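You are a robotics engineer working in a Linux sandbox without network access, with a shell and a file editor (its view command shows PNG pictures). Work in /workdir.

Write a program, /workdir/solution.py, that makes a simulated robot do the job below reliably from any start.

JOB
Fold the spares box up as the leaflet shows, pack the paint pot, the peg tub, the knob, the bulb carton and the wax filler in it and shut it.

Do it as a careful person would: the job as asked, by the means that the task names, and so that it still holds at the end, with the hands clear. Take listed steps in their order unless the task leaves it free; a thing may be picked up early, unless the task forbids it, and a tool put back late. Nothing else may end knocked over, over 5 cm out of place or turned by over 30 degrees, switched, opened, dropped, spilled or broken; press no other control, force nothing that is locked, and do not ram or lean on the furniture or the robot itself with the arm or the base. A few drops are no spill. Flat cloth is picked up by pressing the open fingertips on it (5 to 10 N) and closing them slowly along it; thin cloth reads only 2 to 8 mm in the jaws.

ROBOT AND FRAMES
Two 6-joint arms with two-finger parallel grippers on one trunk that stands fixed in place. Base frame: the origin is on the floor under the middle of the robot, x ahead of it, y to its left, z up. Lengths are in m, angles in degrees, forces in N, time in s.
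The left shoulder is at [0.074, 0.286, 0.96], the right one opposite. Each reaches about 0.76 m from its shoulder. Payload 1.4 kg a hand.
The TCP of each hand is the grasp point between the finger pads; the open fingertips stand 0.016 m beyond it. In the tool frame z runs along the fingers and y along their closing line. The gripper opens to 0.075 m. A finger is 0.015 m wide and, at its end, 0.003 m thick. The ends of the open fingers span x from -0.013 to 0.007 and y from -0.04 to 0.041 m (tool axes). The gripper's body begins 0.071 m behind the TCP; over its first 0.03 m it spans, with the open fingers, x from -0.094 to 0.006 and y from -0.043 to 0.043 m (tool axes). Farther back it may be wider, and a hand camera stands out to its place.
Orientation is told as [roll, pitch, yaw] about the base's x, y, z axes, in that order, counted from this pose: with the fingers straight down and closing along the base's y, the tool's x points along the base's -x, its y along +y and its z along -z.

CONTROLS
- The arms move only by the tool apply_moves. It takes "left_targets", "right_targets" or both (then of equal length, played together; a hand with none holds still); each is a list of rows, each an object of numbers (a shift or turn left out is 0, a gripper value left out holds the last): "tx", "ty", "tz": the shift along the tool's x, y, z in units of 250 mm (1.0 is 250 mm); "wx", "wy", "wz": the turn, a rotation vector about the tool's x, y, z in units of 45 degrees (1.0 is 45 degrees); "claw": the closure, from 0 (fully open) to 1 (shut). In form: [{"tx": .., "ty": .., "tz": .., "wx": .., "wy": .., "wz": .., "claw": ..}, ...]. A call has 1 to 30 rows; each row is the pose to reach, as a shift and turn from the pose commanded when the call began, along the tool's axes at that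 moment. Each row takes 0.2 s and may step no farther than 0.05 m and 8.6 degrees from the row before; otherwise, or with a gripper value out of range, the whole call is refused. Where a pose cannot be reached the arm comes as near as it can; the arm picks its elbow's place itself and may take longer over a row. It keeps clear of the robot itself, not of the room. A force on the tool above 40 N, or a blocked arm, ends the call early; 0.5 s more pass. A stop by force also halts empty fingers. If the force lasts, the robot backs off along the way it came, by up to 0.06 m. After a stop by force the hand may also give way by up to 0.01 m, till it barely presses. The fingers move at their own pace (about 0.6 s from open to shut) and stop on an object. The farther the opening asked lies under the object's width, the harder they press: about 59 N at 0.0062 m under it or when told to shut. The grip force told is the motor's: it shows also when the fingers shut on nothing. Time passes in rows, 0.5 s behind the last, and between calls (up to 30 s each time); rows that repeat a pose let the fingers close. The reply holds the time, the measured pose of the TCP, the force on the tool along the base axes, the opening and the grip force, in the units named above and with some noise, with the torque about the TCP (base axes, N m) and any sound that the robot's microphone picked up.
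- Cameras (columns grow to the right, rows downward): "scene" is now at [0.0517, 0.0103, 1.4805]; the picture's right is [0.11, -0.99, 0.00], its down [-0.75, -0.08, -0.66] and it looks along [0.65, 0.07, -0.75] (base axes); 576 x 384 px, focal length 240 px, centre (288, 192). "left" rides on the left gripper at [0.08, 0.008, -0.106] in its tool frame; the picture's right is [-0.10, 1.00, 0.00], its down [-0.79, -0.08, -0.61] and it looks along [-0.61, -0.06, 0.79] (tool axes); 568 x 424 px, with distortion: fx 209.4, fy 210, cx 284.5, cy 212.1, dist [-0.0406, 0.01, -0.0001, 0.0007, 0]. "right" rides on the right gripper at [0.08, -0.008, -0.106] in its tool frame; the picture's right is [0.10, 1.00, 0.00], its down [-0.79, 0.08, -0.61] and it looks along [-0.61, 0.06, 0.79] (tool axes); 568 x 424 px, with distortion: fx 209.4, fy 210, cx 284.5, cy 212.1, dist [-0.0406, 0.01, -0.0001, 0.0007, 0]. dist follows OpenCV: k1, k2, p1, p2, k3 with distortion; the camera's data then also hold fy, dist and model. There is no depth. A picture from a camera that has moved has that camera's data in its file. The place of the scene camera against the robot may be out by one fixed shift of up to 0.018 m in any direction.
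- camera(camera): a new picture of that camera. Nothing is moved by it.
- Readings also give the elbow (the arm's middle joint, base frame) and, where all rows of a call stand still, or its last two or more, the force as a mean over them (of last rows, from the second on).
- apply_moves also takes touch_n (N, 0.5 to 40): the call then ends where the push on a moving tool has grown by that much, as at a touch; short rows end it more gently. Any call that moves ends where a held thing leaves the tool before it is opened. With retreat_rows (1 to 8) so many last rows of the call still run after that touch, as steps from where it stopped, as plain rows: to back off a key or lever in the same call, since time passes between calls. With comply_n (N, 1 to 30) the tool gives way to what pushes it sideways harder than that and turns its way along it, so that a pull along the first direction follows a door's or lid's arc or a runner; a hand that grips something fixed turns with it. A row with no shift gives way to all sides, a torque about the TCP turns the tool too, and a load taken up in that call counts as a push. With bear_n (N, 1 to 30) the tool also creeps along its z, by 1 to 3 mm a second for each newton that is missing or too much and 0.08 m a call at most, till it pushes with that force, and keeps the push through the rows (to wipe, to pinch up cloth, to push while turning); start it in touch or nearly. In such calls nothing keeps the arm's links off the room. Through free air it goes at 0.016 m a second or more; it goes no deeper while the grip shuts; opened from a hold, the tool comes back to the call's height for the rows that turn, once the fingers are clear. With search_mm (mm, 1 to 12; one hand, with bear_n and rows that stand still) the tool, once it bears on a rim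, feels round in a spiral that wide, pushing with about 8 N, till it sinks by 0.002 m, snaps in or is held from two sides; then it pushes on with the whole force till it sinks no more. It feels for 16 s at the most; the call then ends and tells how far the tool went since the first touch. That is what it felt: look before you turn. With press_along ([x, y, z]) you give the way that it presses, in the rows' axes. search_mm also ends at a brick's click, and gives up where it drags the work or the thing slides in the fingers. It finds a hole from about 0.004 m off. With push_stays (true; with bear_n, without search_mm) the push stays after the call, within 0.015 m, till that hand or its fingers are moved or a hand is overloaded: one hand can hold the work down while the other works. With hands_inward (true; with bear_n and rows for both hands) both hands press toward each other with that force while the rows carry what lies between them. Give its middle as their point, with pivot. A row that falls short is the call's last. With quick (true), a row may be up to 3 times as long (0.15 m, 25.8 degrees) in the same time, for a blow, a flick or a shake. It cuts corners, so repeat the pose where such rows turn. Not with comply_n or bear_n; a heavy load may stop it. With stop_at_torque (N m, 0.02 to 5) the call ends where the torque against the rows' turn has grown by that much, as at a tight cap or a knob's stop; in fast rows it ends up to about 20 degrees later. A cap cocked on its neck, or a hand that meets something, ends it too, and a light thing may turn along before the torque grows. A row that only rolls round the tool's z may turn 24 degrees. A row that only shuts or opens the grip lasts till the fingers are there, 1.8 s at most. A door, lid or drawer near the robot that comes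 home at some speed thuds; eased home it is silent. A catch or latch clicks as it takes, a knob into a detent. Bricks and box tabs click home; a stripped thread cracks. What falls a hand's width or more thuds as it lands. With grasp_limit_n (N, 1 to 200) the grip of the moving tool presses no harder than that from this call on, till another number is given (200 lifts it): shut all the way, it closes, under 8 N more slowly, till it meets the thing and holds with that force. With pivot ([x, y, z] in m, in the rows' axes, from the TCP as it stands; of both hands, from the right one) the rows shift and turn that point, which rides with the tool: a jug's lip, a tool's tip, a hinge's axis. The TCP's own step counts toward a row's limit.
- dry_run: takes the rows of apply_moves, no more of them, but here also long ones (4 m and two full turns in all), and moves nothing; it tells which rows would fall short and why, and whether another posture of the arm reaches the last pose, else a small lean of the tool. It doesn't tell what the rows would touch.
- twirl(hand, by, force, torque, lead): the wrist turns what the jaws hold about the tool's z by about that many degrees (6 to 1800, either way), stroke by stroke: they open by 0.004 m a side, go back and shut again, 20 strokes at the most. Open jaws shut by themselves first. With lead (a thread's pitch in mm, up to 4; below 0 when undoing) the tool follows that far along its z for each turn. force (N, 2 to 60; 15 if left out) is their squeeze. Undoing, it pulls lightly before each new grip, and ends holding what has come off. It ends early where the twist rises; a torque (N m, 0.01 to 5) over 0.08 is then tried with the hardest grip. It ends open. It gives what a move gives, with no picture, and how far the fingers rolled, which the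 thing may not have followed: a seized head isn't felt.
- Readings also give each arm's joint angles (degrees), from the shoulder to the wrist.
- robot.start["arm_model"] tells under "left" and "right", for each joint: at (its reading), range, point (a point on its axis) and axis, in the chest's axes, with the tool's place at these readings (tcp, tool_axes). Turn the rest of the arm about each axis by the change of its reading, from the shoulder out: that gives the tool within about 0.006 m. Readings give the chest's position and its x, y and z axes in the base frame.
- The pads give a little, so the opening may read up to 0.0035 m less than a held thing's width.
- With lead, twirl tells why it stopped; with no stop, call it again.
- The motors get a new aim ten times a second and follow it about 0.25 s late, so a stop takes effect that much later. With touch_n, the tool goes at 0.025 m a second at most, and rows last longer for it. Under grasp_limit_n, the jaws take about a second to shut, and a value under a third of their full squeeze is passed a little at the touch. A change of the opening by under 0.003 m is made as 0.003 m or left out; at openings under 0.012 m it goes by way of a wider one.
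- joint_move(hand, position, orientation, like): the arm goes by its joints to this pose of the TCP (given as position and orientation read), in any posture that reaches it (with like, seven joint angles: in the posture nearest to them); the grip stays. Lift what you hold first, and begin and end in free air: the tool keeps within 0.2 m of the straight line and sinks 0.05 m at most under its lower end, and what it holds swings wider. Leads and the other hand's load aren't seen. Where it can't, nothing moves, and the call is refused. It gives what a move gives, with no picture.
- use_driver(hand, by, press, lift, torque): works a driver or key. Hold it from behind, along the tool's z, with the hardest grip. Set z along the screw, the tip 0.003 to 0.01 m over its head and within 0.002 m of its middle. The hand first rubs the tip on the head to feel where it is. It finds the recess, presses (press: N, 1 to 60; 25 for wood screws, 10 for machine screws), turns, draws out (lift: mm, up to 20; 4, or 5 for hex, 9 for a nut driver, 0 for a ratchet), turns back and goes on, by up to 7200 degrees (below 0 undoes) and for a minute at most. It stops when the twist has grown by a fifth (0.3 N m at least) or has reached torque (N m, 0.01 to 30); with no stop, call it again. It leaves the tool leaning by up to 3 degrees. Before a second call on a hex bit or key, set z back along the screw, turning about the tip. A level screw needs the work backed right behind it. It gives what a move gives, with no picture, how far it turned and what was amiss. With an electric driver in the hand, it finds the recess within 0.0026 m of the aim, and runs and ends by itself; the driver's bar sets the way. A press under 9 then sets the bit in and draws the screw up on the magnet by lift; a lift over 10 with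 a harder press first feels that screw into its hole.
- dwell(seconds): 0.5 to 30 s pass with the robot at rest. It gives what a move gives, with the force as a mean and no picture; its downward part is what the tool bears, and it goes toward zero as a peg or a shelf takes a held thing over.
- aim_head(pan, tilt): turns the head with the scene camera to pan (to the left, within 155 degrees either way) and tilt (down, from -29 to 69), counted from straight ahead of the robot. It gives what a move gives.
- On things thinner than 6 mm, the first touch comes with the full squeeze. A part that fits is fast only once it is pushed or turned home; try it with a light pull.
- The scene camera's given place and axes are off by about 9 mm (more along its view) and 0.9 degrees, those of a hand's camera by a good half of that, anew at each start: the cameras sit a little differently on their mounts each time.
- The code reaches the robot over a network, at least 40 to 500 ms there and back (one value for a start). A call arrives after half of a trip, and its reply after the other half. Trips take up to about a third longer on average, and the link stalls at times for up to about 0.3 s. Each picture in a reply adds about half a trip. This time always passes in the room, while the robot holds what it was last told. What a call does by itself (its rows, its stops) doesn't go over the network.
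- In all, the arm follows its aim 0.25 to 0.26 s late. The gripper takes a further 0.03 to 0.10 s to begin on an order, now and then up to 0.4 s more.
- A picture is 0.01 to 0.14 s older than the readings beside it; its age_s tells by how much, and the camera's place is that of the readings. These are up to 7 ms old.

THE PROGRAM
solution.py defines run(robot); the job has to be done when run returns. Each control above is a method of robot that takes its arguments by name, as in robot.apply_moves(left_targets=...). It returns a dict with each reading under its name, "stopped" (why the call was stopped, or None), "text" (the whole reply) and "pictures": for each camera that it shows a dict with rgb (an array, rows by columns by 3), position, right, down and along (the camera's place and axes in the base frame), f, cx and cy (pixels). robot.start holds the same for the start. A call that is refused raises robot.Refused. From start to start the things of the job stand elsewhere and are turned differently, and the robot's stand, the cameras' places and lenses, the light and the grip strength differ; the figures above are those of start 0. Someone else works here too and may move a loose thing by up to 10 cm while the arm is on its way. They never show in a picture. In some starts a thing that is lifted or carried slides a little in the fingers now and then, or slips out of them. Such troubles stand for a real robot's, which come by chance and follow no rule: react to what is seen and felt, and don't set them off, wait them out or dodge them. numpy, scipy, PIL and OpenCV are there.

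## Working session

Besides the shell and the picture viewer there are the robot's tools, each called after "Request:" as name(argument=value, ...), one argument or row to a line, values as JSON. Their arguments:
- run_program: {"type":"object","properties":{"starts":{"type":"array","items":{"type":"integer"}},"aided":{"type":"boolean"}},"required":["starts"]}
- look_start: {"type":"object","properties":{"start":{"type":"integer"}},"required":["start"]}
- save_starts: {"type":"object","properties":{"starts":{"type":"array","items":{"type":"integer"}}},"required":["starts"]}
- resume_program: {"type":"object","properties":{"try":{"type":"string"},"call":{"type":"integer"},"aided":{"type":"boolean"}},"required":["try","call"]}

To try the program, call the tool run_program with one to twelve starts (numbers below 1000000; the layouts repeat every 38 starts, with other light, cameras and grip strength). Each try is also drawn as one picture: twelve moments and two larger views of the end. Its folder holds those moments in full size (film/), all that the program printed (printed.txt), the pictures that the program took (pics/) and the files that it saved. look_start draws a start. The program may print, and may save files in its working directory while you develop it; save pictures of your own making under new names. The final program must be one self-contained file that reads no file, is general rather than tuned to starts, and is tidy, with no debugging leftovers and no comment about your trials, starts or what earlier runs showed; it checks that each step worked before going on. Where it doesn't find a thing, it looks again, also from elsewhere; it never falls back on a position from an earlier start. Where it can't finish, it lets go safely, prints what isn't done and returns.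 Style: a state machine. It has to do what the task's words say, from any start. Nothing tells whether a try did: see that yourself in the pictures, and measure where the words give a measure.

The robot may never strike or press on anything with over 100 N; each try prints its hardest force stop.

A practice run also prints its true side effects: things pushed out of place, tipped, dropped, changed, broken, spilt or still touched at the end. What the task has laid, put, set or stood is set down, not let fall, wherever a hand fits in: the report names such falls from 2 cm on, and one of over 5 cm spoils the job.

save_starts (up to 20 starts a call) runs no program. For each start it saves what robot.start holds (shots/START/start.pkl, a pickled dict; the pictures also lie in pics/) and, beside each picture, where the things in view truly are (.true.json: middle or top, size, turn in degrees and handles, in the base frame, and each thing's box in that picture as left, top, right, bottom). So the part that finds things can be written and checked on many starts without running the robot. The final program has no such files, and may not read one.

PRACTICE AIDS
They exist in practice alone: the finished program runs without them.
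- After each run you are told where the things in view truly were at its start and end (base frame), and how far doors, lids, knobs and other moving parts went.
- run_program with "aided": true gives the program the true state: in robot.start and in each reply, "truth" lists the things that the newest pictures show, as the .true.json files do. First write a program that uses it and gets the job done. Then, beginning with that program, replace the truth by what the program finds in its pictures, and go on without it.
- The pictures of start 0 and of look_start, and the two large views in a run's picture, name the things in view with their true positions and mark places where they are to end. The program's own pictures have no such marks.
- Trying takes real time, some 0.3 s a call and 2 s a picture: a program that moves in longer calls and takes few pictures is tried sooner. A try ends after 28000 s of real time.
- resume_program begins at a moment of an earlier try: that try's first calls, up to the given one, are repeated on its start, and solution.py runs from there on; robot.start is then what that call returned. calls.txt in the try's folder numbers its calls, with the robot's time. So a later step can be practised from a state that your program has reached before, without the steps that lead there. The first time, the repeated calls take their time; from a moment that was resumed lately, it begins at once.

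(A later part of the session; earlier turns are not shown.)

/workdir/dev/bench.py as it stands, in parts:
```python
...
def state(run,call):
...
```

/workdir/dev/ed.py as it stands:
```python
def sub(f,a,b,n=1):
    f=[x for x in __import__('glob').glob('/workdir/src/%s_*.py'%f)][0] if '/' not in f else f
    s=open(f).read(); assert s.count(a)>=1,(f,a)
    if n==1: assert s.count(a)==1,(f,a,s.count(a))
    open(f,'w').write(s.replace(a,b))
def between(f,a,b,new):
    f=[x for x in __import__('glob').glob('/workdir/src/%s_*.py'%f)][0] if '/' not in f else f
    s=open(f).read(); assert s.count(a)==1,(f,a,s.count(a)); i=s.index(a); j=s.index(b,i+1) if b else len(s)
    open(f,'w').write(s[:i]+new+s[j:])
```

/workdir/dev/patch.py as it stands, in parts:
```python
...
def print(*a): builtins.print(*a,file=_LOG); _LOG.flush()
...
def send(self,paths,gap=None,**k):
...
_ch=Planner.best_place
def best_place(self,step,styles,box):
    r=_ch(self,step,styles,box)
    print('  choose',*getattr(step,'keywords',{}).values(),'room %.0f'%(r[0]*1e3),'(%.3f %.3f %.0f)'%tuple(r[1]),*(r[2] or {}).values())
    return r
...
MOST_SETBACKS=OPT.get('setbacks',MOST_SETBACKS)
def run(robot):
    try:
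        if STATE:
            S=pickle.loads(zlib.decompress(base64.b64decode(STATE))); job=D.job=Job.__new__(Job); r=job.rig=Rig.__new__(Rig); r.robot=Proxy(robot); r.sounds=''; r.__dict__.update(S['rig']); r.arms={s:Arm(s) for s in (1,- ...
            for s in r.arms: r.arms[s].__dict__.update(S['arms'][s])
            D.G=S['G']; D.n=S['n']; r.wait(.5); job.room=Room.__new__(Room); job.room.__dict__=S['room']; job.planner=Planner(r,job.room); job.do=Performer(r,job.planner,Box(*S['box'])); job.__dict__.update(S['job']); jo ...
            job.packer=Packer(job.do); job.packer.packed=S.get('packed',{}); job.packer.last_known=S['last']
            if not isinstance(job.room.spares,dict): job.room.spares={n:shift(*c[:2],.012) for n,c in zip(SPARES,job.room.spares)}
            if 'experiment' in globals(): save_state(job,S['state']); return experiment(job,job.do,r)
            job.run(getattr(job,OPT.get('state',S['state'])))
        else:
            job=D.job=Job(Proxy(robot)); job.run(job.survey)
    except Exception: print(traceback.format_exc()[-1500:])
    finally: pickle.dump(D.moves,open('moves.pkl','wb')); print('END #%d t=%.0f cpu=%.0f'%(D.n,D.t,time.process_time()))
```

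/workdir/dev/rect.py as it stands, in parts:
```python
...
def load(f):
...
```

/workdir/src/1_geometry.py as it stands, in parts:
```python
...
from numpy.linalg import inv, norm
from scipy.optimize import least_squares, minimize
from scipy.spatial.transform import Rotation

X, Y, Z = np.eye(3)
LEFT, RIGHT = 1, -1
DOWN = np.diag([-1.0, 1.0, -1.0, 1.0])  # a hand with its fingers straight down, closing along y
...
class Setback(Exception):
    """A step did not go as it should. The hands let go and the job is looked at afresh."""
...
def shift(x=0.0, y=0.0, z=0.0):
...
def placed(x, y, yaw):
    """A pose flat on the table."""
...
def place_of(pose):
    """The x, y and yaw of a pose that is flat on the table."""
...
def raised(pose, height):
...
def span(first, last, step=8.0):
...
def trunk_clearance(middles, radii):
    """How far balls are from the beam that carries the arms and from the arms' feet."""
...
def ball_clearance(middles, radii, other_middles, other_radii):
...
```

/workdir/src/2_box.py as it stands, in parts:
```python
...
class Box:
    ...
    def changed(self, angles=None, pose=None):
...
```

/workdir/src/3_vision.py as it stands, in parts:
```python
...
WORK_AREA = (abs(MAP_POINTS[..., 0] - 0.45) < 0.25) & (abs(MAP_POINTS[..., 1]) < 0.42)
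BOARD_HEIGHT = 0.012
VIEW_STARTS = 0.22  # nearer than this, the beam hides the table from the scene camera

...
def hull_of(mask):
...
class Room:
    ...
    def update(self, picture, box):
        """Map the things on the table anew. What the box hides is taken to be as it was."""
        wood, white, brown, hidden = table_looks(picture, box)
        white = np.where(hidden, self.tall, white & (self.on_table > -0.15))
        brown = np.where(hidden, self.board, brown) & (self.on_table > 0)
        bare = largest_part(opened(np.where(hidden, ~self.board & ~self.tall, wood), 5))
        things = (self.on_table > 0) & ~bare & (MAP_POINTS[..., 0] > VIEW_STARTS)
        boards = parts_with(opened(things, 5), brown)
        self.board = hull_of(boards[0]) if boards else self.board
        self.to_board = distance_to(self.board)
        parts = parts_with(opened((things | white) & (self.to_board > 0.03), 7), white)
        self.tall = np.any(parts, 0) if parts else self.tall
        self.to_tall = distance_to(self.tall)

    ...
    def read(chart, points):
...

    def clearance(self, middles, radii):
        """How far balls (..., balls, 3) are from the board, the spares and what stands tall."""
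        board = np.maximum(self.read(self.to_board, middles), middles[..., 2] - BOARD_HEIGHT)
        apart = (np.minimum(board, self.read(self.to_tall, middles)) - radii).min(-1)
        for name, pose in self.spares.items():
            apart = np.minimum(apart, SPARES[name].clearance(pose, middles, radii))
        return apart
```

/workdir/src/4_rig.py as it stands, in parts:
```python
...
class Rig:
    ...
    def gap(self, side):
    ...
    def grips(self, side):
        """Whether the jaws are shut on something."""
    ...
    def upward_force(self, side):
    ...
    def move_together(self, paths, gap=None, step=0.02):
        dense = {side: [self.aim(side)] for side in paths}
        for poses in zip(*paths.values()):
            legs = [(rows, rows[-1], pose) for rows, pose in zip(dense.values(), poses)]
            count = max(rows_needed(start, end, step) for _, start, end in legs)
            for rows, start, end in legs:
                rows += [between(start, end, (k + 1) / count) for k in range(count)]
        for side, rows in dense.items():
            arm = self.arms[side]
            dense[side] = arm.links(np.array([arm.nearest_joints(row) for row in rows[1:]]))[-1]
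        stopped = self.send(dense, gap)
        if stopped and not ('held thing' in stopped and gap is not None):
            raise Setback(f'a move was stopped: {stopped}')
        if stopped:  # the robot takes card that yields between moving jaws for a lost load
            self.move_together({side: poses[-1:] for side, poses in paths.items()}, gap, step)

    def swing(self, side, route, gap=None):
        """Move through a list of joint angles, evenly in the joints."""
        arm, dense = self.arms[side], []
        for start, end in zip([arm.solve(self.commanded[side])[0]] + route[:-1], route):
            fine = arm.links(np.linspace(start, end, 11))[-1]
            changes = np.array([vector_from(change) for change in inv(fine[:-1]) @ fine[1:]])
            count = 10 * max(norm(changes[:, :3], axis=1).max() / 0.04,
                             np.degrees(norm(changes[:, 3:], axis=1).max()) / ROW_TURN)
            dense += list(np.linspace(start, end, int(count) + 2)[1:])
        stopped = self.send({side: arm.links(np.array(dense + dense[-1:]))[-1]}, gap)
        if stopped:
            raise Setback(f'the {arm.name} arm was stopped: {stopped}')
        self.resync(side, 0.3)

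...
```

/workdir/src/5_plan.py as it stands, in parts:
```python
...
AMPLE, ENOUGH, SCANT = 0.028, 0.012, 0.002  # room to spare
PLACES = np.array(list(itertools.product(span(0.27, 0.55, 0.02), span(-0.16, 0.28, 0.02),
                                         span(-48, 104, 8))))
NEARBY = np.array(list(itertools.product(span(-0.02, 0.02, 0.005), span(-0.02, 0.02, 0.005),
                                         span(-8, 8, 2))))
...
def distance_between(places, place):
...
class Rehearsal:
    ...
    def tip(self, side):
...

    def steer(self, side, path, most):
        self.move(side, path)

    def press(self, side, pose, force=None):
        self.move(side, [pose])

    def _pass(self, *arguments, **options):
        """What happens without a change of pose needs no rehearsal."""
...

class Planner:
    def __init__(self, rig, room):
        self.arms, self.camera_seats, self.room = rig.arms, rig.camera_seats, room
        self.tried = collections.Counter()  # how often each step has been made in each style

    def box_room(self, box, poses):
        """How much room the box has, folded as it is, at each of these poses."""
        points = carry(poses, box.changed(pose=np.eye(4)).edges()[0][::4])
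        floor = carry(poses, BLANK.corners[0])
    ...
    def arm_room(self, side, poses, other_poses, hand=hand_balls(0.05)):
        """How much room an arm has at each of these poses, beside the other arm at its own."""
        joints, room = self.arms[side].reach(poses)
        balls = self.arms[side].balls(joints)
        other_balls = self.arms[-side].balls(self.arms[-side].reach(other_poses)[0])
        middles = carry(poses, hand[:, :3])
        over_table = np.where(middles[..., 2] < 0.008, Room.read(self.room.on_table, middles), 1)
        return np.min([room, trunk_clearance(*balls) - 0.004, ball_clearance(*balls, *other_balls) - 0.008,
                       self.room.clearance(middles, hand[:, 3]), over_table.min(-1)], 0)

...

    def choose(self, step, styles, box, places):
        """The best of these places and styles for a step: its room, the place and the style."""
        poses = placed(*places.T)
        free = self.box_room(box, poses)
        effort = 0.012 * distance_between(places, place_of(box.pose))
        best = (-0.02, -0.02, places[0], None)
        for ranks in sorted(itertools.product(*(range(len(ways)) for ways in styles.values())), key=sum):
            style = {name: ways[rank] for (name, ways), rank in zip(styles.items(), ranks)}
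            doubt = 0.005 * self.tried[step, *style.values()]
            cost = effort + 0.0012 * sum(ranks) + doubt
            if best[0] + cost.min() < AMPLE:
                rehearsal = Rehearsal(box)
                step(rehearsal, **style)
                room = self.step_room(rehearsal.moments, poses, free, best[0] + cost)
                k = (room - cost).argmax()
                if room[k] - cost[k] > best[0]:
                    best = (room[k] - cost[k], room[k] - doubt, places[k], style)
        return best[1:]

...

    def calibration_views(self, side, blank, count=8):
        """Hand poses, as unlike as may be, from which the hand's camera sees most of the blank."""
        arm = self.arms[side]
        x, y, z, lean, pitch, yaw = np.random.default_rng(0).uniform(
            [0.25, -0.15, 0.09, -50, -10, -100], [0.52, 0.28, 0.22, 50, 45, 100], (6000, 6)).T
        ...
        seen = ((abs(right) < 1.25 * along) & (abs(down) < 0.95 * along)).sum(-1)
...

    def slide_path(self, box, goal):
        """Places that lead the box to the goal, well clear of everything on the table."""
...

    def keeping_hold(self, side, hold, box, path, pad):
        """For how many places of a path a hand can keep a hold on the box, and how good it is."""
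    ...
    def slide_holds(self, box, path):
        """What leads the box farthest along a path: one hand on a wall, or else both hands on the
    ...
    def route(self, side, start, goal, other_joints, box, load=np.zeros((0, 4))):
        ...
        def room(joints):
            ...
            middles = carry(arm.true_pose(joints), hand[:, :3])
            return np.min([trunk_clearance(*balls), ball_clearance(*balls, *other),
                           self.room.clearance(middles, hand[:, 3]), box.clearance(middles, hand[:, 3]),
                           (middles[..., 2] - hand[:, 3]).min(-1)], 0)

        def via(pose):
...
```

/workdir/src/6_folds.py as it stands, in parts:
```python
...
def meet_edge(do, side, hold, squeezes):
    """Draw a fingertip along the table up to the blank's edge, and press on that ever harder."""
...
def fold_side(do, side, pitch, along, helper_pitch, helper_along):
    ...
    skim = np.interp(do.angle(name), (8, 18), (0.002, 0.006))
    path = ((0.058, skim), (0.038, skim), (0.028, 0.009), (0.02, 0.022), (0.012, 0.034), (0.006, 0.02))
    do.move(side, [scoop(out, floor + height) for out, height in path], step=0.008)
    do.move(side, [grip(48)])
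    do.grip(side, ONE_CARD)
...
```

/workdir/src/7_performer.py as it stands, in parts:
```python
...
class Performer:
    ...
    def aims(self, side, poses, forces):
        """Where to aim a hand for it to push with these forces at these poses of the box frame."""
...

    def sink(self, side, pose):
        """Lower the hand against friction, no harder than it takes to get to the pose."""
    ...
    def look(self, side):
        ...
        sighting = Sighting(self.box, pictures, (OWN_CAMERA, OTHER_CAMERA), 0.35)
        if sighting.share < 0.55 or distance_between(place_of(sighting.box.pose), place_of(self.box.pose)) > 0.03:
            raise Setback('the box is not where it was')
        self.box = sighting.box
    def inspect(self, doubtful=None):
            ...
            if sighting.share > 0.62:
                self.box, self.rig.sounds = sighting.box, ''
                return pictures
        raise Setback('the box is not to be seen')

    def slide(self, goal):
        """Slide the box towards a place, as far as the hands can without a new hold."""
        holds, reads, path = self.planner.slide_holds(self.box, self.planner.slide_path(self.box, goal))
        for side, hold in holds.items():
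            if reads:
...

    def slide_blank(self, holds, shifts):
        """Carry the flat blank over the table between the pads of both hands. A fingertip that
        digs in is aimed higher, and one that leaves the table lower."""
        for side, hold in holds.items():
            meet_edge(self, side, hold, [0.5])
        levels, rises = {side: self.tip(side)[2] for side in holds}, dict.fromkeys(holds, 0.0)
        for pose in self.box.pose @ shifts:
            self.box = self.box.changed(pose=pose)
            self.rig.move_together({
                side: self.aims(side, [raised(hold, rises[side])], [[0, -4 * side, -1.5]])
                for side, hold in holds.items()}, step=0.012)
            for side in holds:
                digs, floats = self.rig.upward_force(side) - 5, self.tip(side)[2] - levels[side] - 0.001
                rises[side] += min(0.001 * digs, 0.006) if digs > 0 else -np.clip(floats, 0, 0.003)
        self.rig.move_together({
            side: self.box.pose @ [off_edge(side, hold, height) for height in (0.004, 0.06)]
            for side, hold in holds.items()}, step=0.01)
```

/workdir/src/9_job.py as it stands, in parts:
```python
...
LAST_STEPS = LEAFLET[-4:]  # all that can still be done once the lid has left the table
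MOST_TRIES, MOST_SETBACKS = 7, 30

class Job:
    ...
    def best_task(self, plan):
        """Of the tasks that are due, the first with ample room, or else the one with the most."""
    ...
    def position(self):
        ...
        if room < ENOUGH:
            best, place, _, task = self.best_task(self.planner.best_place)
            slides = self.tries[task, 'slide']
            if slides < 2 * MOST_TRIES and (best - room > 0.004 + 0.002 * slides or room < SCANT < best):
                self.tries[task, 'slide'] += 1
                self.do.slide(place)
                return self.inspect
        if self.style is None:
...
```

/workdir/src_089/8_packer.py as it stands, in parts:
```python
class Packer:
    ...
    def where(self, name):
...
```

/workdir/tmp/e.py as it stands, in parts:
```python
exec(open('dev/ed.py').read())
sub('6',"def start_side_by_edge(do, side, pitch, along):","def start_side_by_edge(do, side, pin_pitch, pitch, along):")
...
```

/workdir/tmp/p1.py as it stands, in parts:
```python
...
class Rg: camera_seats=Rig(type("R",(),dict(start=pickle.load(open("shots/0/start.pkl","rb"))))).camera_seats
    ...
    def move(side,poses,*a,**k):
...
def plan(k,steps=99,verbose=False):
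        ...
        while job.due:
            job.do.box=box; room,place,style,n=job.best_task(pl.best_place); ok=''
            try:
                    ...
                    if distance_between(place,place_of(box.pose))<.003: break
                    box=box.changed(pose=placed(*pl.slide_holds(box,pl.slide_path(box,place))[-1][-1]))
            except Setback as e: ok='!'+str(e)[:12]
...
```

View /workdir/tmp/a.png

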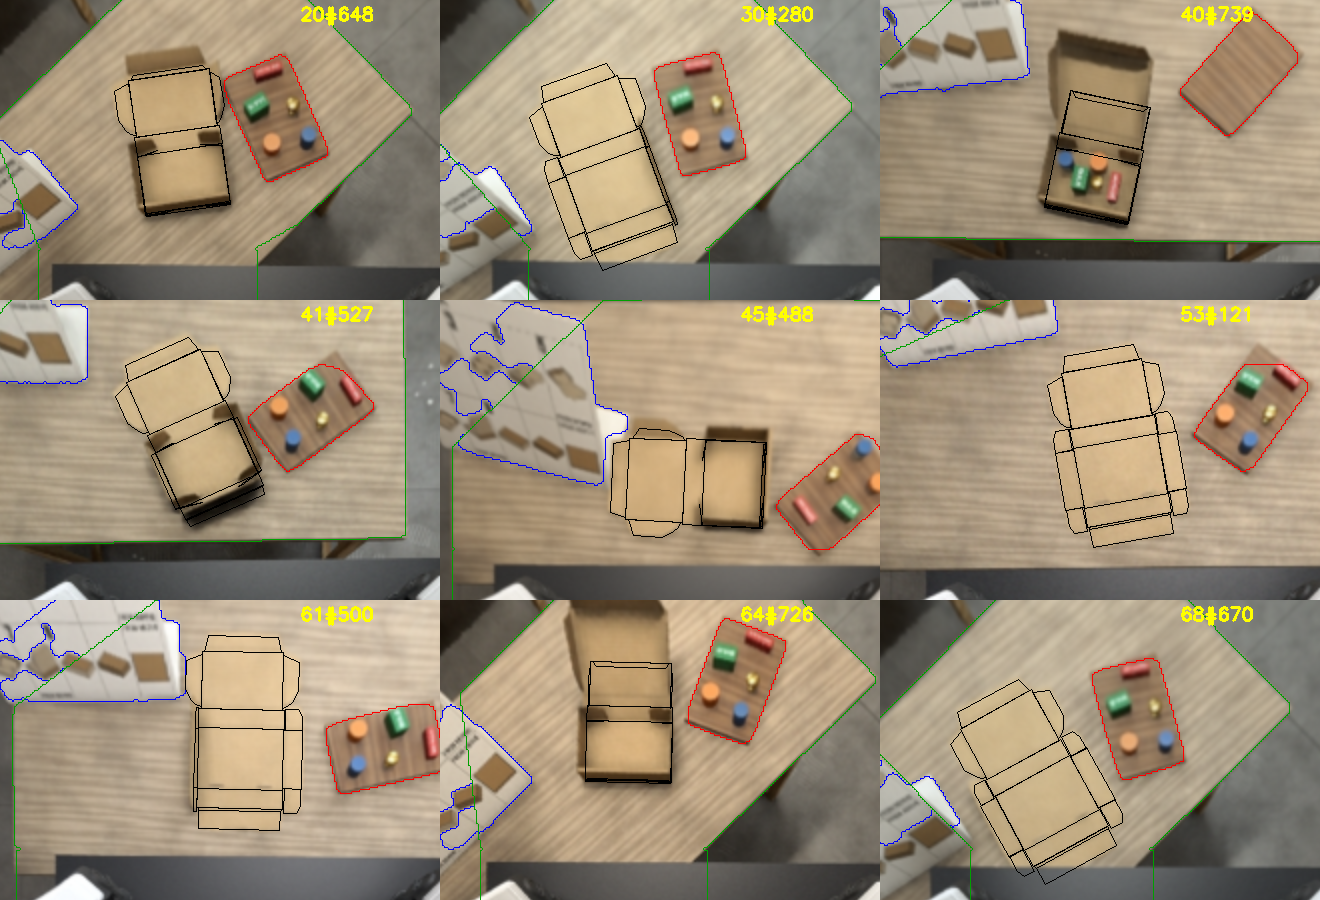

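```bash
cd /workdir; grep -h "held thing" runs/089_*/log.txt | cut -c1-220 | sort | uniq -c | sort -rn | head -12; grep -rh "stopped in" runs/0[3-4]*/log.txt runs/0[3-4]*/printed.txt 2>/dev/null | head -3 | cut -c1-300; sed -n 576,580p runs/089_start41/calls.txt | cut -c1-250
```

```text
      1 Setback: the right arm was stopped: stopped in row 6 (right hand): the held thing left the tool; the commanded pose is now the measured one.
      1 Setback: a move was stopped: stopped in row 6 (right hand): the held thing left the tool; the commanded pose is now the measured one.
      1 Setback: a move was stopped: stopped in row 2 (right hand): the held thing left the tool; the commanded pose is now the measured one.
      1 Setback: a move was stopped: stopped in row 1 (left hand): the held thing left the tool; the commanded pose is now the measured one.
      1   #800 apply_moves stopped in row 3 (right hand): the held thing left the tool; the commanded pose is now the measured one 
      1   #798 apply_moves stopped in row 1 (right hand): the held thing left the tool; the commanded pose is now the measured one 
      1   #732 apply_moves stopped in row 3 (right hand): the held thing left the tool; the commanded pose is now the measured one 
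      1   #704 apply_moves stopped in row 6 (right hand): the held thing left the tool; the commanded pose is now the measured one 
      1   #622 apply_moves stopped in row 6 (right hand): the held thing left the tool; the commanded pose is now the measured one 
      1   #612 apply_moves stopped in row 1 (left hand): the held thing left the tool; the commanded pose is now the measured one 
      1   #578 apply_moves stopped in row 2 (right hand): the held thing left the tool; the commanded pose is now the measured one 
      1   #571 apply_moves stopped in row 3 (right hand): the held thing left the tool; the commanded pose is now the measured one 
   STOP stopped in row 1 (right hand): the held thing left the tool; the commanded pose is now the measured one ([0.417, 0.018, 0.742], -90.0, 0) FW=90 IW=33 LBE=81 LFE=90 LS=90 RBE=78 RFE=90 RS=90 WT=98
   STOP stopped in row 3 (right hand): the force on the tool passed its limit at 40 N (the readings are from after the stop); the commanded pose is now the measured one BW=35 LBE=84 LW=84 LS=89 LID=6 RBE=84 RW=83 RS=89
576 1203.5 s apply_moves
577 1204.4 s apply_moves
578 1205.8 s apply_moves
579 1206.7 s apply_moves
580 1207.5 s apply_moves
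```

```bash
cd /workdir; cat > tmp/e1.py <<'EOF'
exec(open('dev/ed.py').read())
# A, C
sub('3','''        self.tall = np.any(parts, 0) if parts else self.tall
''','''        self.tall = np.any([hull_of(part) for part in parts], 0) if parts else self.tall
''')
sub('3','BOARD_HEIGHT = 0.012\n','BOARD_HEIGHT, TALL_HEIGHT = 0.012, 0.27\n')
between('3','''    def clearance(self, middles, radii):
        """How far balls (..., balls, 3) are from the board''','        for name, pose in self.spares','''    def from_tall(self, middles, radii):
        """How far balls (..., balls, 3) are from what stands tall."""
        apart = np.maximum(self.read(self.to_tall, middles), middles[..., 2] - TALL_HEIGHT)
        return (apart - radii).min(-1)

    def clearance(self, middles, radii):
        """The same, and from the board and the spares."""
        board = np.maximum(self.read(self.to_board, middles), middles[..., 2] - BOARD_HEIGHT)
        apart = np.minimum((board - radii).min(-1), self.from_tall(middles, radii))
''')
sub('5','''        return np.min([room, trunk_clearance(*balls) - 0.004, ball_clearance(*balls, *other_balls) - 0.008,
                       self.room.clearance(middles, hand[:, 3]), over_table.min(-1)], 0)''','''        return np.min([room, trunk_clearance(*balls) - 0.004, self.room.from_tall(*balls),
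                       ball_clearance(*balls, *other_balls) - 0.008,
                       self.room.clearance(middles, hand[:, 3]), over_table.min(-1)], 0)''')
sub('5','''            return np.min([trunk_clearance(*balls), ball_clearance(*balls, *other),
                           self.room.clearance(middles, hand[:, 3]), box.clearance(middles, hand[:, 3]),
                           (middles[..., 2] - hand[:, 3]).min(-1)], 0)''','''            return np.min([trunk_clearance(*balls), ball_clearance(*balls, *other),
                           self.room.from_tall(*balls), self.room.clearance(middles, hand[:, 3]),
                           box.clearance(middles, hand[:, 3]),
                           (middles[..., 2] - hand[:, 3]).min(-1)], 0)''')
sub('7','''                self.box, self.rig.sounds = sighting.box, ''
''','''                self.box, self.rig.sounds = sighting.box, ''
                self.planner.room.update(pictures[0], self.box)
''')
# B
sub('1','''from scipy.optimize import least_squares, minimize
''','''from scipy.optimize import least_squares, minimize
from scipy.sparse import csr_matrix
from scipy.sparse.csgraph import dijkstra
from scipy.spatial import cKDTree
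''')
between('5','PLACES = np.array','NEARBY =','''PLACES = np.array(list(itertools.product(span(0.27, 0.55, 0.02), span(-0.16, 0.28, 0.02),
                                         span(-48, 104, 4))))
''')
between('5','    def slide_path(self, box, goal):','    def keeping_hold','')
sub('5','''    def choose(self, step, styles, box, places):
        """The best of these places and styles for a step: its room, the place and the style."""
        poses = placed(*places.T)
        free = self.box_room(box, poses)
''','''    def choose(self, step, styles, box, places, on_the_way=AMPLE):
        """The best of these places and styles for a step: its room, the place and the style."""
        poses = placed(*places.T)
        free = np.minimum(self.box_room(box, poses), on_the_way)
''')
between('5','    def best_place(self','    def calibration_views','''    def best_place(self, step, styles, box, slides):
        """Where and how a step is best made: on a coarse grid, then on a fine one round that."""
        def best_of(places):
            return self.choose(step, styles, box, places, slides.narrowest(places))

        room, place, style = best_of(PLACES[PLACES[:, 2] % 8 == 0])
        return best_of(place + NEARBY) if room < AMPLE - 0.008 else (room, place, style)

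''')
sub('5','class Planner:','''class Slides:
    """The roomiest ways along which the box can be slid from where it lies."""

    SCALE = np.array([1, 1, 0.005])  # a degree's turn moves the lid's end by about so much

    def __init__(self, planner, box):
        self.room_at = lambda places: planner.box_room(box, placed(*places.T))
        self.nodes = np.vstack([place_of(box.pose), PLACES])
        self.tree = cKDTree(self.nodes * self.SCALE)
        room = self.room_at(self.nodes)
        self.tolls = self.toll(room)
        lengths, near = self.tree.query(self.tree.data, 27)
        costs = (lengths * (self.tolls[:, None] + self.tolls[near]) / 2).ravel()
        graph = csr_matrix((costs, near.ravel(), np.arange(0, near.size + 1, 27)))
        self.costs, before = dijkstra(graph, False, 0, return_predecessors=True)
        self.before = before = np.maximum(before, 0)
        self.worst = np.where(room < room[0], room, AMPLE)
        while before.any():
            self.worst, before = np.minimum(self.worst, self.worst[before]), before[before]

    @staticmethod
    def toll(room):
        return 1 + (np.maximum(0.055 - room, 0) / 0.02) ** 4

    def last_nodes(self, places):
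        lengths, near = self.tree.query(places * self.SCALE, 8)
        best = (self.costs[near] + 1.5 * lengths * self.tolls[near]).argmin(1)
        return near[np.arange(len(places)), best]

    def narrowest(self, places):
        """The least room on the way to each place, where that is less than the box has now."""
        return self.worst[self.last_nodes(places)]

    def path(self, goal, count=17):
        """Evenly spaced places from the box's own to the goal."""
        def lengths(places):
            return norm(np.diff(places, axis=0) * self.SCALE, axis=1)

        nodes = list(self.last_nodes(goal[None]))
        while nodes[-1]:
            nodes.append(self.before[nodes[-1]])
        corners = np.vstack([self.nodes[nodes[::-1]], goal])
        along = np.r_[0, np.cumsum(lengths(corners))]
        path = np.stack([np.interp(np.linspace(0, along[-1], count), along, values)
                         for values in corners.T], 1)
        paths = [np.linspace(corners[0], goal, count)]
        for _ in range(6):
            path = np.vstack([path[0], (path[:-2] + 2 * path[1:-1] + path[2:]) / 4, goal])
            paths.append(path)
        return min(paths, key=lambda path: lengths(path) @ self.toll(self.room_at(path[1:])))


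class Planner:''')
sub('7','''    def slide(self, goal):
        """Slide the box towards a place, as far as the hands can without a new hold."""
        holds, reads, path = self.planner.slide_holds(self.box, self.planner.slide_path(self.box, goal))
''','''    def slide(self, path):
        """Slide the box along a path of places, as far as the hands can without a new hold."""
        holds, reads, path = self.planner.slide_holds(self.box, path)
''')
sub('9','''            best, place, _, task = self.best_task(self.planner.best_place)
            slides = self.tries[task, 'slide']
            if slides < 2 * MOST_TRIES and (best - room > 0.004 + 0.002 * slides or room < SCANT < best):
                self.tries[task, 'slide'] += 1
                self.do.slide(place)
''','''            slides = Slides(self.planner, self.do.box)
            best, place, _, task = self.best_task(partial(self.planner.best_place, slides=slides))
            count = self.tries[task, 'slide']
            worth_it = best - room > 0.004 + 0.002 * count or room < SCANT < best
            if worth_it and count < 2 * MOST_TRIES:
                self.tries[task, 'slide'] += 1
                self.do.slide(slides.path(place))
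''')
sub('9','MOST_TRIES, MOST_SETBACKS = 7, 30','MOST_TRIES, MOST_SETBACKS = 9, 40')
sub('/workdir/dev/patch.py','''def best_place(self,step,styles,box):
    r=_ch(self,step,styles,box)''','''def best_place(self,step,styles,box,slides):
    r=_ch(self,step,styles,box,slides)''')
sub('/workdir/dev/patch.py',"job.room.__dict__=S['room'];","job.room.__dict__=dict(tall=S['room']['to_tall']<0)|S['room'];")
sub('/workdir/tmp/p1.py',"room,place,style,n=job.best_task(pl.best_place); ok=''","sl=Slides(pl,box); room,place,style,n=job.best_task(partial(pl.best_place,slides=sl)); ok=''")
sub('/workdir/tmp/p1.py',"pl.slide_path(box,place)","(Slides(pl,box) if it else sl).path(place)")
# D
sub('6','''    path = ((0.058, skim), (0.038, skim), (0.028, 0.009), (0.02, 0.022), (0.012, 0.034), (0.006, 0.02))
    do.move(side, [scoop(out, floor + height) for out, height in path], step=0.008)
''','''    floor += do.skim(side, [scoop(out, floor + skim) for out in (0.06, 0.059, 0.054, 0.049, 0.044, 0.038)])
    path = ((0.028, 0.009), (0.02, 0.022), (0.012, 0.034), (0.006, 0.02))
    do.move(side, [scoop(out, floor + height) for out, height in path], step=0.008)
''')
sub('5','''    def steer(self, side, path, most):
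        self.move(side, path)
''','''    def steer(self, side, path, most):
        self.move(side, path)

    def skim(self, side, path):
        self.move(side, path)
        return 0.0
''')
sub('7','''    def sink(self, side, pose):''','''    def skim(self, side, path):
        """Move just over the table, where a rubbing fingertip would dig in and jam. The height is
        put right after each short step. Returns how much higher than the path the hand is aimed."""
        rise = 0.0
        for pose in path:
            self.move(side, [raised(pose, rise)])
            rise = np.clip(rise + 0.8 * (pose[2, 3] - self.tip(side)[2]), -0.004, 0.01)
        return rise

    def sink(self, side, pose):''')
# E
between('4','        stopped = self.send(dense, gap)\n','    def swing','''        stopped = self.send(dense, gap)
        if stopped and not self.false_alarm(stopped, gap):
            raise Setback(f'a move was stopped: {stopped}')
        if stopped:
            nearest = norm(np.array(paths[side]) - self.pose(side), axis=(1, 2)).argmin()
            self.move_together({side: poses[nearest:] for side, poses in paths.items()}, gap, step)

    def false_alarm(self, stopped, gap):
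        """Whether the robot has taken card that yields between the jaws for a lost load."""
        side = LEFT if 'left hand' in stopped else RIGHT
        on_card = self.grips(side) and self.gap(side) < 0.013
        return 'held thing' in stopped and (gap is not None or on_card)

''')
# F
sub('7','''        if sighting.share < 0.55 or distance_between(place_of(sighting.box.pose), place_of(self.box.pose)) > 0.03:
''','''        moved = distance_between(place_of(sighting.box.pose), place_of(self.box.pose))
        if moved > 0.03 or sighting.share < (0.4 if moved < 0.008 else 0.55):
''')
# G
between('7','    def slide_blank(self','        self.rig.move_together({\n            side: self.box.pose @ [off_edge','''    def slide_blank(self, holds, shifts):
        """Carry the flat blank over the table between the pads of both hands, each aimed ahead by
        what it lags. A fingertip that digs in is aimed higher, and one that floats lower."""
        for side, hold in holds.items():
            meet_edge(self, side, hold, [0.5])
        levels = {side: self.tip(side)[2] for side in holds}
        leads = {side: np.zeros(3) for side in holds}
        for pose in self.box.pose @ np.array([*shifts, shifts[-1]]):
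            self.box = self.box.changed(pose=pose)
            self.rig.move_together({
                side: self.aims(side, [shift(*leads[side]) @ hold], [[0, -4 * side, -1.5]])
                for side, hold in holds.items()}, step=0.012)
            misses = {side: hold[:3, 3] - self.tip(side) for side, hold in holds.items()}
            if misses[LEFT][1] - misses[RIGHT][1] > 0.015:  # a finger has ridden up on the card
                break
            sideways = (misses[LEFT][1] + misses[RIGHT][1]) / 2
            for side, lead in leads.items():
                digs, floats = self.rig.upward_force(side) - 5, self.tip(side)[2] - levels[side]
                rise = min(0.001 * digs, 0.006) if digs > 0 else -np.clip(floats - 0.001, 0, 0.003)
                lead[:] = np.clip(lead + [0.5 * misses[side][0], 0.5 * sideways, rise], -0.03, 0.03)
''')
EOF
python3 tmp/e1.py; cat tmp/a8.py; cat > tmp/b10.py <<'EOF'
exec(open('dev/bench.py').read())
ims=[]
for d,n,goal in (('089_start45',471,(.382,-.083,88)),('089_start53',47,(.401,.05,8)),('089_start74',47,(.475,.184,32))):
    S,pl,box=state(d,n); t=time.time(); sl=Slides(pl,box); path=sl.path(np.array(goal)); print(d,'%.1fs'%(time.time()-t),sl.narrowest(np.array([goal])),np.int32(path[::2]*[1e3,1e3,1]).tolist())
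    print(' room',np.int32(pl.box_room(box,placed(*path.T))*1e3))
EOF
OMP_NUM_THREADS=1 python3 tmp/b10.py
```

```text
import sys,pickle,glob,zlib
exec(open('dev/off.py').read())
for run,lo,hi in [(a.split(':')[0],*map(int,a.split(':')[1].split('-'))) for a in sys.argv[1:]]:
    d=glob.glob('runs/'+run)[0]; M=pickle.load(open(d+'/moves.pkl','rb')); L=pickle.load(open(d+'/looks.pkl','rb'))
    f=max((int(f.split('_')[-1][:-4]),f) for f in glob.glob(d+'/state_*.pkl') if int(f.split('_')[-1][:-4])<=lo)[1]
    S=pickle.loads(zlib.decompress(open(f,'rb').read())); arms={s:Arm(s) for s in (1,-1)}
    for s in arms: arms[s].__dict__.update(S['arms'][s])
    B0=Box(*S['box']).pose; B1=[l for l in L if l['kind']=='inspect' and l['pics'][0]['call']>hi-8][0]['after'][0]
    print(run,'moved',(place_of(inv(B0)@B1)*[1e3,1e3,1]).round(1)); o={1:'L ',-1:'R '}
    for n,side,cmd,rd,F,T in M:
        if lo<=n<=hi:
            a=arms[side]; P=inv(B0)@a.true_pose(a.solve(rd)[0]); C=inv(B0)@a.true_pose(a.solve(cmd)[0])
            if P[2,3]<.012: o[side]+='%d,%d,%d(%d,%d) '%(*np.round(P[:3,3]*1e3),*np.round((C-P)[:2,3]*1e3))
    print(o[1]); print(o[-1])
089_start45 1.8s [0.0127] [[526, -26, -31], [531, -52, -8], [531, -74, 14], [545, -132, 34], [550, -155, 57], [536, -160, 82], [501, -143, 101], [418, -76, 101], [382, -83, 88]]
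 room [97 82 82 87 77 77 82 78 51 33 33 33  6 17 26 36 29]
089_start53 1.4s [0.028] [[387, 170, 55], [382, 130, 59], [382, 81, 59], [382, 44, 54], [382, 31, 45], [382, 31, 35], [382, 31, 25], [383, 32, 15], [401, 50, 8]]
 room [33 44 46 46 46 45 41 39 45 44 39 36 35 37 42 50 56]
089_start74 1.4s [0.028] [[387, 118, 49], [395, 123, 46], [404, 131, 43], [414, 141, 40], [425, 152, 38], [435, 162, 36], [446, 173, 34], [458, 181, 32], [475, 184, 32]]
 room [52 42 41 44 44 44 44 51 48 45 44 44 44 38 39 36 27]
```

```bash
cd /workdir; (OMP_NUM_THREADS=1 python3 tmp/p1.py > tmp/p1.out 2>&1 &) ; sleep 3; dev/build resume=089_start43:362 once=1 snap=1; grep -n "== inner wall" runs/089_start4[135]/log.txt
```

```text
/workdir/runs/089_start43/state_362.pkl fold
runs/089_start41/log.txt:46:== inner wall #440 t=972 (0.430 0.166 13.4) 1 10 15
runs/089_start41/log.txt:71:== inner wall #527 t=1138 (0.440 0.131 23.9) -1 10 0
runs/089_start41/log.txt:91:== inner wall #615 t=1286 (0.433 0.118 33.0) -1 10 -15
runs/089_start41/log.txt:96:== inner wall #654 t=1356 (0.431 0.113 33.2) -1 10 15
runs/089_start41/log.txt:110:== inner wall #697 t=1429 (0.440 0.123 35.7) -1 10 0
runs/089_start41/log.txt:116:== inner wall #785 t=1571 (0.431 0.107 37.6) -1 10 -15
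runs/089_start41/log.txt:121:== inner wall #828 t=1645 (0.425 0.095 37.4) -1 0 0
runs/089_start43/log.txt:32:== inner wall #362 t=865 (0.415 0.150 31.3) -1 10 0
runs/089_start43/log.txt:45:== inner wall #457 t=1046 (0.422 0.160 41.6) -1 10 -15
runs/089_start45/log.txt:28:== inner wall #328 t=733 (0.437 -0.047 7.9) 1 10 0
runs/089_start45/log.txt:39:== inner wall #376 t=828 (0.505 -0.026 -32.4) 1 0 -15
```

Request:
resume_program(
  try="089_start43",
  call=362,
  aided=true,
)

```text
start 43: the program ran to its end; ended at 1614 s after 616 calls; force stops 0; side effects: none; picture: runs/091_start43/film.png
truly, at the start (base frame, m): spares box middle [0.411, 0.16, 0.741], turned -59.0 degrees; paint pot middle [0.542, -0.094, 0.77], turned 60.0 degrees; spares box inside top [0.412, 0.161, 0.743], turned -59.0 degrees; peg tub middle [0.603, -0.033, 0.765], turned 60.0 degrees; knob middle [0.617, -0.138, 0.766], turned 60.0 degrees; bulb carton middle [0.684, -0.082, 0.768], turned 68.0 degrees; wax filler middle [0.716, -0.172, 0.762], turned 55.0 degrees; spares box front wall middle [0.325, 0.108, 0.741], turned to -0.0 degrees (shut 90.0, open 0.0); spares box wall top middle [0.302, 0.094, 0.741], turned to -0.0 degrees (shut 90.0, open 0.0); spares box inner wall middle [0.28, 0.08, 0.741], turned to 0.0 degrees (shut 90.0, open 0.0); spares box left front ear middle [0.256, 0.218, 0.741], turned to -0.0 degrees (shut 90.0, open 0.0); spares box right front ear middle [0.391, -0.004, 0.741], turned to -0.0 degrees (shut 90.0, open 0.0); spares box left side middle [0.343, 0.271, 0.741], turned to 0.0 degrees (shut 90.0, open 0.0); spares box right side middle [0.478, 0.049, 0.741], turned to 0.0 degrees (shut 90.0, open 0.0); spares box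 back wall middle [0.496, 0.212, 0.741], turned to -0.0 degrees (shut 90.0, open 0.0); spares box left back ear middle [0.428, 0.323, 0.741], turned to 0.0 degrees (shut 90.0, open 0.0)
truly, at the end (base frame, m): spares box middle [0.422, 0.164, 0.741], turned -61.0 degrees; paint pot middle [0.542, -0.094, 0.77], turned 60.0 degrees; spares box inside top [0.423, 0.165, 0.743], turned -61.0 degrees; peg tub middle [0.603, -0.033, 0.765], turned 60.0 degrees; knob middle [0.617, -0.138, 0.766], turned 60.0 degrees; bulb carton middle [0.684, -0.082, 0.768], turned 68.0 degrees; wax filler middle [0.716, -0.172, 0.762], turned 55.0 degrees; box leaflet middle [0.35, 0.608, 0.873], turned -56.0 degrees; spares box left side middle [0.368, 0.261, 0.765], turned to 80.2 degrees (shut 90.0, open 0.0); spares box left back ear middle [0.448, 0.276, 0.769], turned to 80.8 degrees (shut 90.0, open 0.0); spares box left front ear middle [0.314, 0.198, 0.77], turned to 82.0 degrees (shut 90.0, open 0.0); spares box left lid wing middle [0.536, 0.365, 0.752], turned to 1.2 degrees (shut 90.0, open 0.0); spares box inner wall middle [0.313, 0.103, 0.79], turned to 8.4 degrees (shut 90.0, open 0.0)
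truly, parts that move: spares box front wall turns from 90 (shut) to 0 (open) degrees: -0 at the start, -0 to 91.1 on the way, 24 at the end; spares box wall top turns from 90 (shut) to 0 (open) degrees: -0 at the start, -0 to 97.5 on the way, 50.2 at the end; spares box inner wall turns from 90 (shut) to 0 (open) degrees: 0 at the start, -6.6 to 54.3 on the way, 8.4 at the end; spares box left front ear turns from 90 (shut) to 0 (open) degrees: -0 at the start, -2 to 139.2 on the way, 82 at the end; spares box right front ear turns from 90 (shut) to 0 (open) degrees: -0 at the start, -1.3 to 139.4 on the way, 82.2 at the end; spares box left side turns from 90 (shut) to 0 (open) degrees: 0 at the start, 0 to 135.8 on the way, 80.2 at the end; spares box right side turns from 90 (shut) to 0 (open) degrees: 0 at the start, 0 to 135 on the way, 69.3 at the end; spares box back wall turns from 90 (shut) to 0 (open) degrees: -0 at the start, -0.7 to 21.6 on the way, 5.7 at the end
```

```bash
cd /workdir; cut -c1-170 runs/091_start43/log.txt | head -90; cat tmp/p1.out
```

```text
== inner wall #363 t=866 (0.415 0.150 31.3) -1 10 0
  #368 move take:78 L lag[2 0 3] g40 F[0 0 1]   RFE=81
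  #372 move roll_front:79 L lag[ 2 -1  4] g2 F[0 0 0]   LS=89 LFE=85
  #375 move roll_front:86 R lag[-11  -3   1] g0 F[-5 -4  0] (0.421 0.148 32.9)  LFE=89 FW=78 WT=5 IW=4 RFE=85 RS=72
  #377 move roll_front:87 R lag[-4 -3 -1] g50 F[1 3 1]   FW=86 RFE=88
  #381 push lever:65 R lag[-14  -3  -2] g50 F[0 1 0]   FW=90 RFE=92
  #383 push lever:65 R lag[-20  -4  -1] g50 F[-3 -3  0]   WT=8
  #385 push lever:65 R lag[-25  -6  -1] g50 F[-3 -3  1] (0.423 0.150 33.8)  IW=7
  #387 push lever:65 R lag[-28  -6  -2] g50 F[-6 -6  2] (0.424 0.151 34.6)  WT=12 IW=9
  #389 push lever:65 R lag[-30  -5   2] g49 F[-8 -6  2]   LFE=93 WT=15 IW=12 RFE=94
  #391 push lever:65 R lag[-32  -5   4] g50 F[-4 -3  2]   LFE=99 WT=22 RFE=97
  #393 push lever:65 R lag[-28  -4   8] g50 F[-8 -5  4]   LFE=102 WT=33 RFE=101
  #395 push lever:65 R lag[-22  -3  11] g50 F[-3 -4  4]   WT=45 RFE=105 RS=74
  #397 push lever:65 R lag[-13  -2  19] g50 F[-3 -2  5]   WT=52 RFE=108 RS=76
  #399 push lever:65 R lag[-4  0 23] g50 F[-1  0  6]   WT=63 RFE=111 RS=81
  #401 push lever:65 R lag[ 7  1 22] g50 F[-4 -4  5]   LFE=100 WT=81 RS=89
  #403 push lever:65 R lag[12  2 28] g50 F[0 0 8]   WT=87 RFE=107 RS=91
  #415 push lever:65 R lag[25  5 50] g50 F[ 0  1 14]   IW=14
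  #419 push lever:65 R lag[30  7 57] g50 F[-2  0 16]   RFE=105
  #423 push lever:65 R lag[35  8 62] g50 F[-2  0 18]   LFE=98 IW=16
  #427 push lever:65 R lag[39 10 68] g50 F[-2 -1 20]   IW=21 RFE=103
  #429 push lever:65 R lag[41 11 70] g50 F[-2 -1 20]   IW=26
  #431 push lever:65 R lag[40  8 39] g50 F[ 0  1 11]   LFE=90 WT=98 IW=54 RFE=91
Setback: the card does not give way.
== recover #431 t=909
 inspect #445 (0.418 0.139 34.2) err -2 1 -0.4  LS=80 LFE=82(-5) FW=52 WT=54(+23) IW=26(-25) RFE=82(+18) RS=80 
== inner wall #445 t=940 (0.416 0.140 33.9) -1 10 -15
 look #448 (0.418 0.139 34.3) err -1 -3 -0.3  WT=54(+23) IW=26(-23) 
  #454 move roll_front:79 L lag[0 1 0] g2 F[-2  0  0]   LS=89 LFE=87
  #457 move roll_front:86 R lag[-9 -2 -5] g0 F[2 2 0] (0.421 0.141 35.2)  FW=66
  #459 move roll_front:87 R lag[-5 -2 -4] g50 F[ 1  1 -1]   FW=56
  #463 push lever:65 R lag[-4  0  0] g50 F[-1 -1  0]   FW=58
  #465 push lever:65 R lag[-4  2  0] g50 F[-1 -2  0]   FW=62 WT=57
  #467 push lever:65 R lag[-5  2  1] g50 F[-1 -2  0]   FW=64 WT=61
  #469 push lever:65 R lag[-4  2  4] g50 F[-2 -2  0]   FW=68 IW=28 RFE=86
  #471 push lever:65 R lag[-2  2  8] g50 F[-1  0  1]   FW=72 RFE=91
  #473 push lever:65 R lag[ 3  2 11] g50 F[0 0 2]   FW=76 RFE=97
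  #475 push lever:65 R lag[ 7  3 13] g50 F[-2 -1  2]   LFE=89 FW=78 IW=32 RFE=101
  #477 push lever:65 R lag[12  3 15] g50 F[0 1 3]   WT=68 RS=85
  #479 push lever:65 R lag[13  4 17] g50 F[1 1 4]   WT=72 IW=34 RS=88
  #485 push lever:65 R lag[14  5 28] g50 F[0 0 8]   FW=72 WT=78 IW=36 RFE=92 RS=90
  #499 push lever:65 R lag[30 10 51] g50 F[-3 -2 16]   IW=39 RFE=89
  #511 push lever:65 R lag[43 13 66] g50 F[ 0  2 21]   WT=76
Setback: the card does not give way.
== recover #515 t=996
 inspect #529 (0.425 0.141 36.6) err -4 1 -0.5  LS=80 LFE=82(-6) FW=52 WT=54(+19) IW=27(-18) 
== inner wall #529 t=1031 (0.421 0.142 36.0) -1 0 0
 look #532 (0.425 0.141 36.6) err -0 -2 -0.2  LFE=82(-7) WT=54(+13) IW=27(-15) RFE=82(-4) 
  #538 move roll_front:79 L lag[ 2  0 -1] g2 F[-1  0  0]   LS=89 LFE=87
  #541 move roll_front:86 R lag[-8 -2 -5] g0 F[-2 -2  0] (0.426 0.141 37.8)  FW=69 RS=79
  #543 move roll_front:87 R lag[-3 -3 -4] g50 F[0 1 0]   FW=59
  #549 push lever:65 R lag[ 1 -1  1] g50 F[-2 -2  0]   FW=52
  #555 push lever:65 R lag[-1  0  8] g50 F[-2 -2  2]   WT=59
  #557 push lever:65 R lag[ 0  0 10] g50 F[1 3 2]   FW=47 WT=69 IW=30
  #559 push lever:65 R lag[ 0  0 12] g50 F[0 0 4]   FW=42 WT=76 IW=33
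  #561 push lever:65 R lag[-4  0 13] g50 F[0 0 4]   FW=34 WT=80 RFE=80
  #563 push lever:65 R lag[-7 -1 14] g50 F[-3 -1  4]   LFE=84 FW=26 WT=83
  #565 push lever:65 R lag[-10   0  15] g50 F[-4 -3  4]   FW=17 WT=87 IW=36
  #567 push lever:65 R lag[-11  -1  14] g50 F[-1  0  5]   FW=13
  #569 jaws let_go:87 L lag[ 3 -1 -1] g25 F[0 1 0]   LS=80
  #571 move let_go:88 L lag[ 1  0 -5] g25 F[ 1  0 -1] (0.436 0.155 40.4)  FW=28 WT=54 IW=27
  #574 move roll_front:95 R lag[-3 -5 -5] g40 F[-2 -3  0] (0.441 0.160 40.9)  RFE=75
  #576 move roll_front:95 R lag[ 0 -3  4] g36 F[ 0 -1  0] (0.444 0.167 38.8)  RFE=72
  #578 move roll_front:95 R lag[ 2 -6 12] g29 F[-2 -5  3] (0.450 0.175 37.1)  FW=22 RFE=65
  #580 move roll_front:95 R lag[ 4 -5 18] g23 F[0 3 4] (0.453 0.176 36.3)  FW=20 WT=62 IW=23 RFE=61
  #581 apply_moves stopped in row 3 (right hand): the held thing left the tool; the commanded pose is now the measured one 
  #583 move roll_front:95 R lag[-1 -4 -2] g20 F[-1 -4  0] (0.451 0.175 35.6)  FW=26 WT=54
  #585 grip click_inne:2 R lag[ 4 -2 13] g4 F[-1 -2  5]   LFE=82 FW=42 IW=-2 RFE=68 RS=73
Setback: the jaws read 4 mm where they should hold the card.
== recover #585 t=1085
 inspect #597 (0.452 0.177 35.9) err -1 1 -0.5  FW=39(-3) WT=51(+12) IW=8(-11) 
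== inner wall #597 t=1110 (0.451 0.178 35.5) -1 20 0
 look #600 (0.452 0.177 35.9) err 2 -2 -0.4  WT=51(+9) IW=8(-11) 
  #606 move roll_front:79 L lag[ 0 -1  1] g2 F[0 0 0]   LS=89 LFE=85
  #609 move roll_front:86 R lag[-14   0  -4] g0 F[0 0 0] (0.456 0.177 37.5)  LFE=88 FW=61 WT=55 IW=13 RFE=79
  #611 move roll_front:87 R lag[-9  0 -4] g50 F[1 0 0]   RFE=82
  #615 push lever:65 R lag[-6  2  2] g50 F[-3 -2  0]   WT=61 IW=15
  #617 push lever:65 R lag[-5  2  0] g50 F[4 5 0]   WT=67 IW=18
  #619 push lever:65 R lag[-4  3  3] g50 F[-3 -2  0]   FW=39 WT=54 IW=14
  #621 push lever:65 R lag[-5  2  3] g50 F[4 3 0]   WT=60
  #623 push lever:65 R lag[-6  3  7] g50 F[0 0 1]   WT=63
  #625 push lever:65 R lag[-7  3  8] g50 F[-2 -2  0]   WT=66 IW=18
  #627 push lever:65 R lag[-7  3 10] g51 F[-4 -3  1]   FW=37 WT=72
  #629 push lever:65 R lag[-9  3 11] g51 F[0 0 2]   LFE=84 FW=27 WT=78 IW=21
  #631 push lever:65 R lag[-14   3  11] g51 F[-1 -1  3]   LFE=82 FW=17 WT=83
  #633 push lever:65 R lag[-18   3   8] g51 F[-1 -2  3]   FW=7 IW=24
  #635 jaws let_go:87 L lag[ 1 -2  1] g25 F[0 0 0] (0.469 0.190 39.2)  LS=80 FW=25 WT=55 IW=15
  #640 move roll_front:95 R lag[-4 -1 -3] g40 F[0 0 0] (0.473 0.194 40.1)  RFE=75
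  #642 move roll_front:95 R lag[-2  0  4] g36 F[-2 -3  1] (0.475 0.199 39.3)  
  #644 move roll_front:95 R lag[ 1 -3 13] g30 F[-3 -5  4] (0.482 0.205 36.3)  FW=21 RFE=68
fine: 0 1 2 4 5 6 8 9 10 12 13 14 15 16 17 18 19 21 22 23 24 25 28 29 31 32 34 35 36 37
3: RW 11, 
7: TK 11, 
11: LID 8, 
20: RS 11, RBE 12, RW 10, BW 11, 
26: LID 10, 
27: LID 11, 
30: RS 7, LS 6, LS 4, RBE 3, TK 4, LW 1, RW 1, BW 4, 
33: RW 1, 
```

```bash
cd /workdir; cut -c1-150 runs/090_start43/log.txt | head -40; sed -n '/^def roll_front_wall/,/^def click_inner/p' src_089/6_folds.py; cat tmp/a2.py
```

```text
  #397 now (0.424 0.153 34.2)  LS=90 WT=93 IW=11 RFE=101 FW=86 LFE=89 LBE=81 RS=92 BW=5
spares box left side 90
spares box wall top 93
spares box inner wall 11
spares box right front ear 101
spares box front wall 86
spares box left front ear 89
spares box left back ear 81
spares box right side 92
spares box back wall 5
spares box right back ear 82
tips [-69 -36  38] [  0 104  22] 0.0498
  #405 then   RFE=99 RBE=82
END #405 t=926 cpu=1
def roll_front_wall(do, side, lean, helper_pitch):
    """Push the front flap up and over the ears with the back of a finger, then pinch it home."""
    def inner_tip(x, z, gap, y=0.04):
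        pose = shift(x, side * y, z) @ leaning(side, lean, 0, -90 * side)
        return pose @ shift(y=-np.sign(pose[0, 1]) * gap / 2)

    def behind_edge(angle):
        cos, sin = cos_sin(angle)
        return -WALL_X - 0.1 * cos - 0.004, 0.1 * sin - 0.013

    def over_wall(angle):
        cos, sin = cos_sin(angle)
        return -0.0735 + 0.036 * sin, 0.05 + 0.036 * cos

    take_side_wall(do, -side, helper_pitch)
    do.move(-side, [wall_grip(-side, 90, helper_pitch)])
    first = min(do.angle('front wall'), 60)
    x, z = behind_edge(first)
    do.reach(side, inner_tip(x - 0.018, z + 0.05, 0), 0.0)
    path = [(x - 0.018, z)] + [behind_edge(angle) for angle in span(first, 90, 12)]
    do.move(side, [inner_tip(*at, 0) for at in path + [over_wall(0)]], step=0.012)
    do.lever(side, [inner_tip(*over_wall(angle), 0) for angle in span(-15, 45, 3)], 0.01, 14)
    path = [over_wall(65), (-0.04, 0.055), (-0.043, 0.042), (-0.044, 0.03)]
    do.steer(side, [inner_tip(*at, 0.05) for at in path], 0.028, 0.05)
    do.expect({'front wall': 90, 'wall top': 70, 'inner wall': 30})
    let_go(do, -side, wall_grip(-side, 90, helper_pitch))
    for x, z, gap in ((-0.05, 0.025, 0.04), (-0.052, 0.01, 0.036), (-0.056, -0.003, 0.029),
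                      (-0.06, -0.008, 0.022), (-0.062, 0.017, 0.02)):
        do.move(side, [inner_tip(x, z, gap, 0.03)], gap, step=0.012)
    click_inner_wall(do, side, lean)


def click_inner_wall(do, side, lean):
import sys,pickle,glob
exec(open('dev/off.py').read())
for run,lo,hi in [(a.split(':')[0],*map(int,a.split(':')[1].split('-'))) for a in sys.argv[1:]]:
    d=glob.glob('runs/'+run)[0]; M=pickle.load(open(d+'/moves.pkl','rb')); L=pickle.load(open(d+'/looks.pkl','rb'))
    f=max(f for f in glob.glob(d+'/state_*.pkl') if int(f[-7:-4] if f[-8]=='_' else f[-8:-4])<=lo); import zlib
    S=pickle.loads(zlib.decompress(open(f,'rb').read())); arms={s:Arm(s) for s in (1,-1)}
    for s in arms: arms[s].__dict__.update(S['arms'][s])
    print(run)
    for n,side,cmd,rd,F,T in M:
        if lo<=n<=hi:
            l=[l for l in L if l['pics'][0]['call']<=n][-1]; B=inv(l['after'][0]); a=arms[side]; P=B@a.true_pose(a.solve(rd)[0]); C=B@a.true_pose(a.solve(cmd)[0])
            print(' ',n,'LR'[side<0],'at',np.int32(np.round(P[:3,3]*1e3)),'aim',np.int32(np.round((C-P)[:3,3]*1e3)),'slope %.0f pitch %.0f'%(np.degrees(np.arcsin(P[2,1])),np.degrees(np.arcsin(P[0,2]))),'F',np.int32(B[:3,:3]@F))
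```

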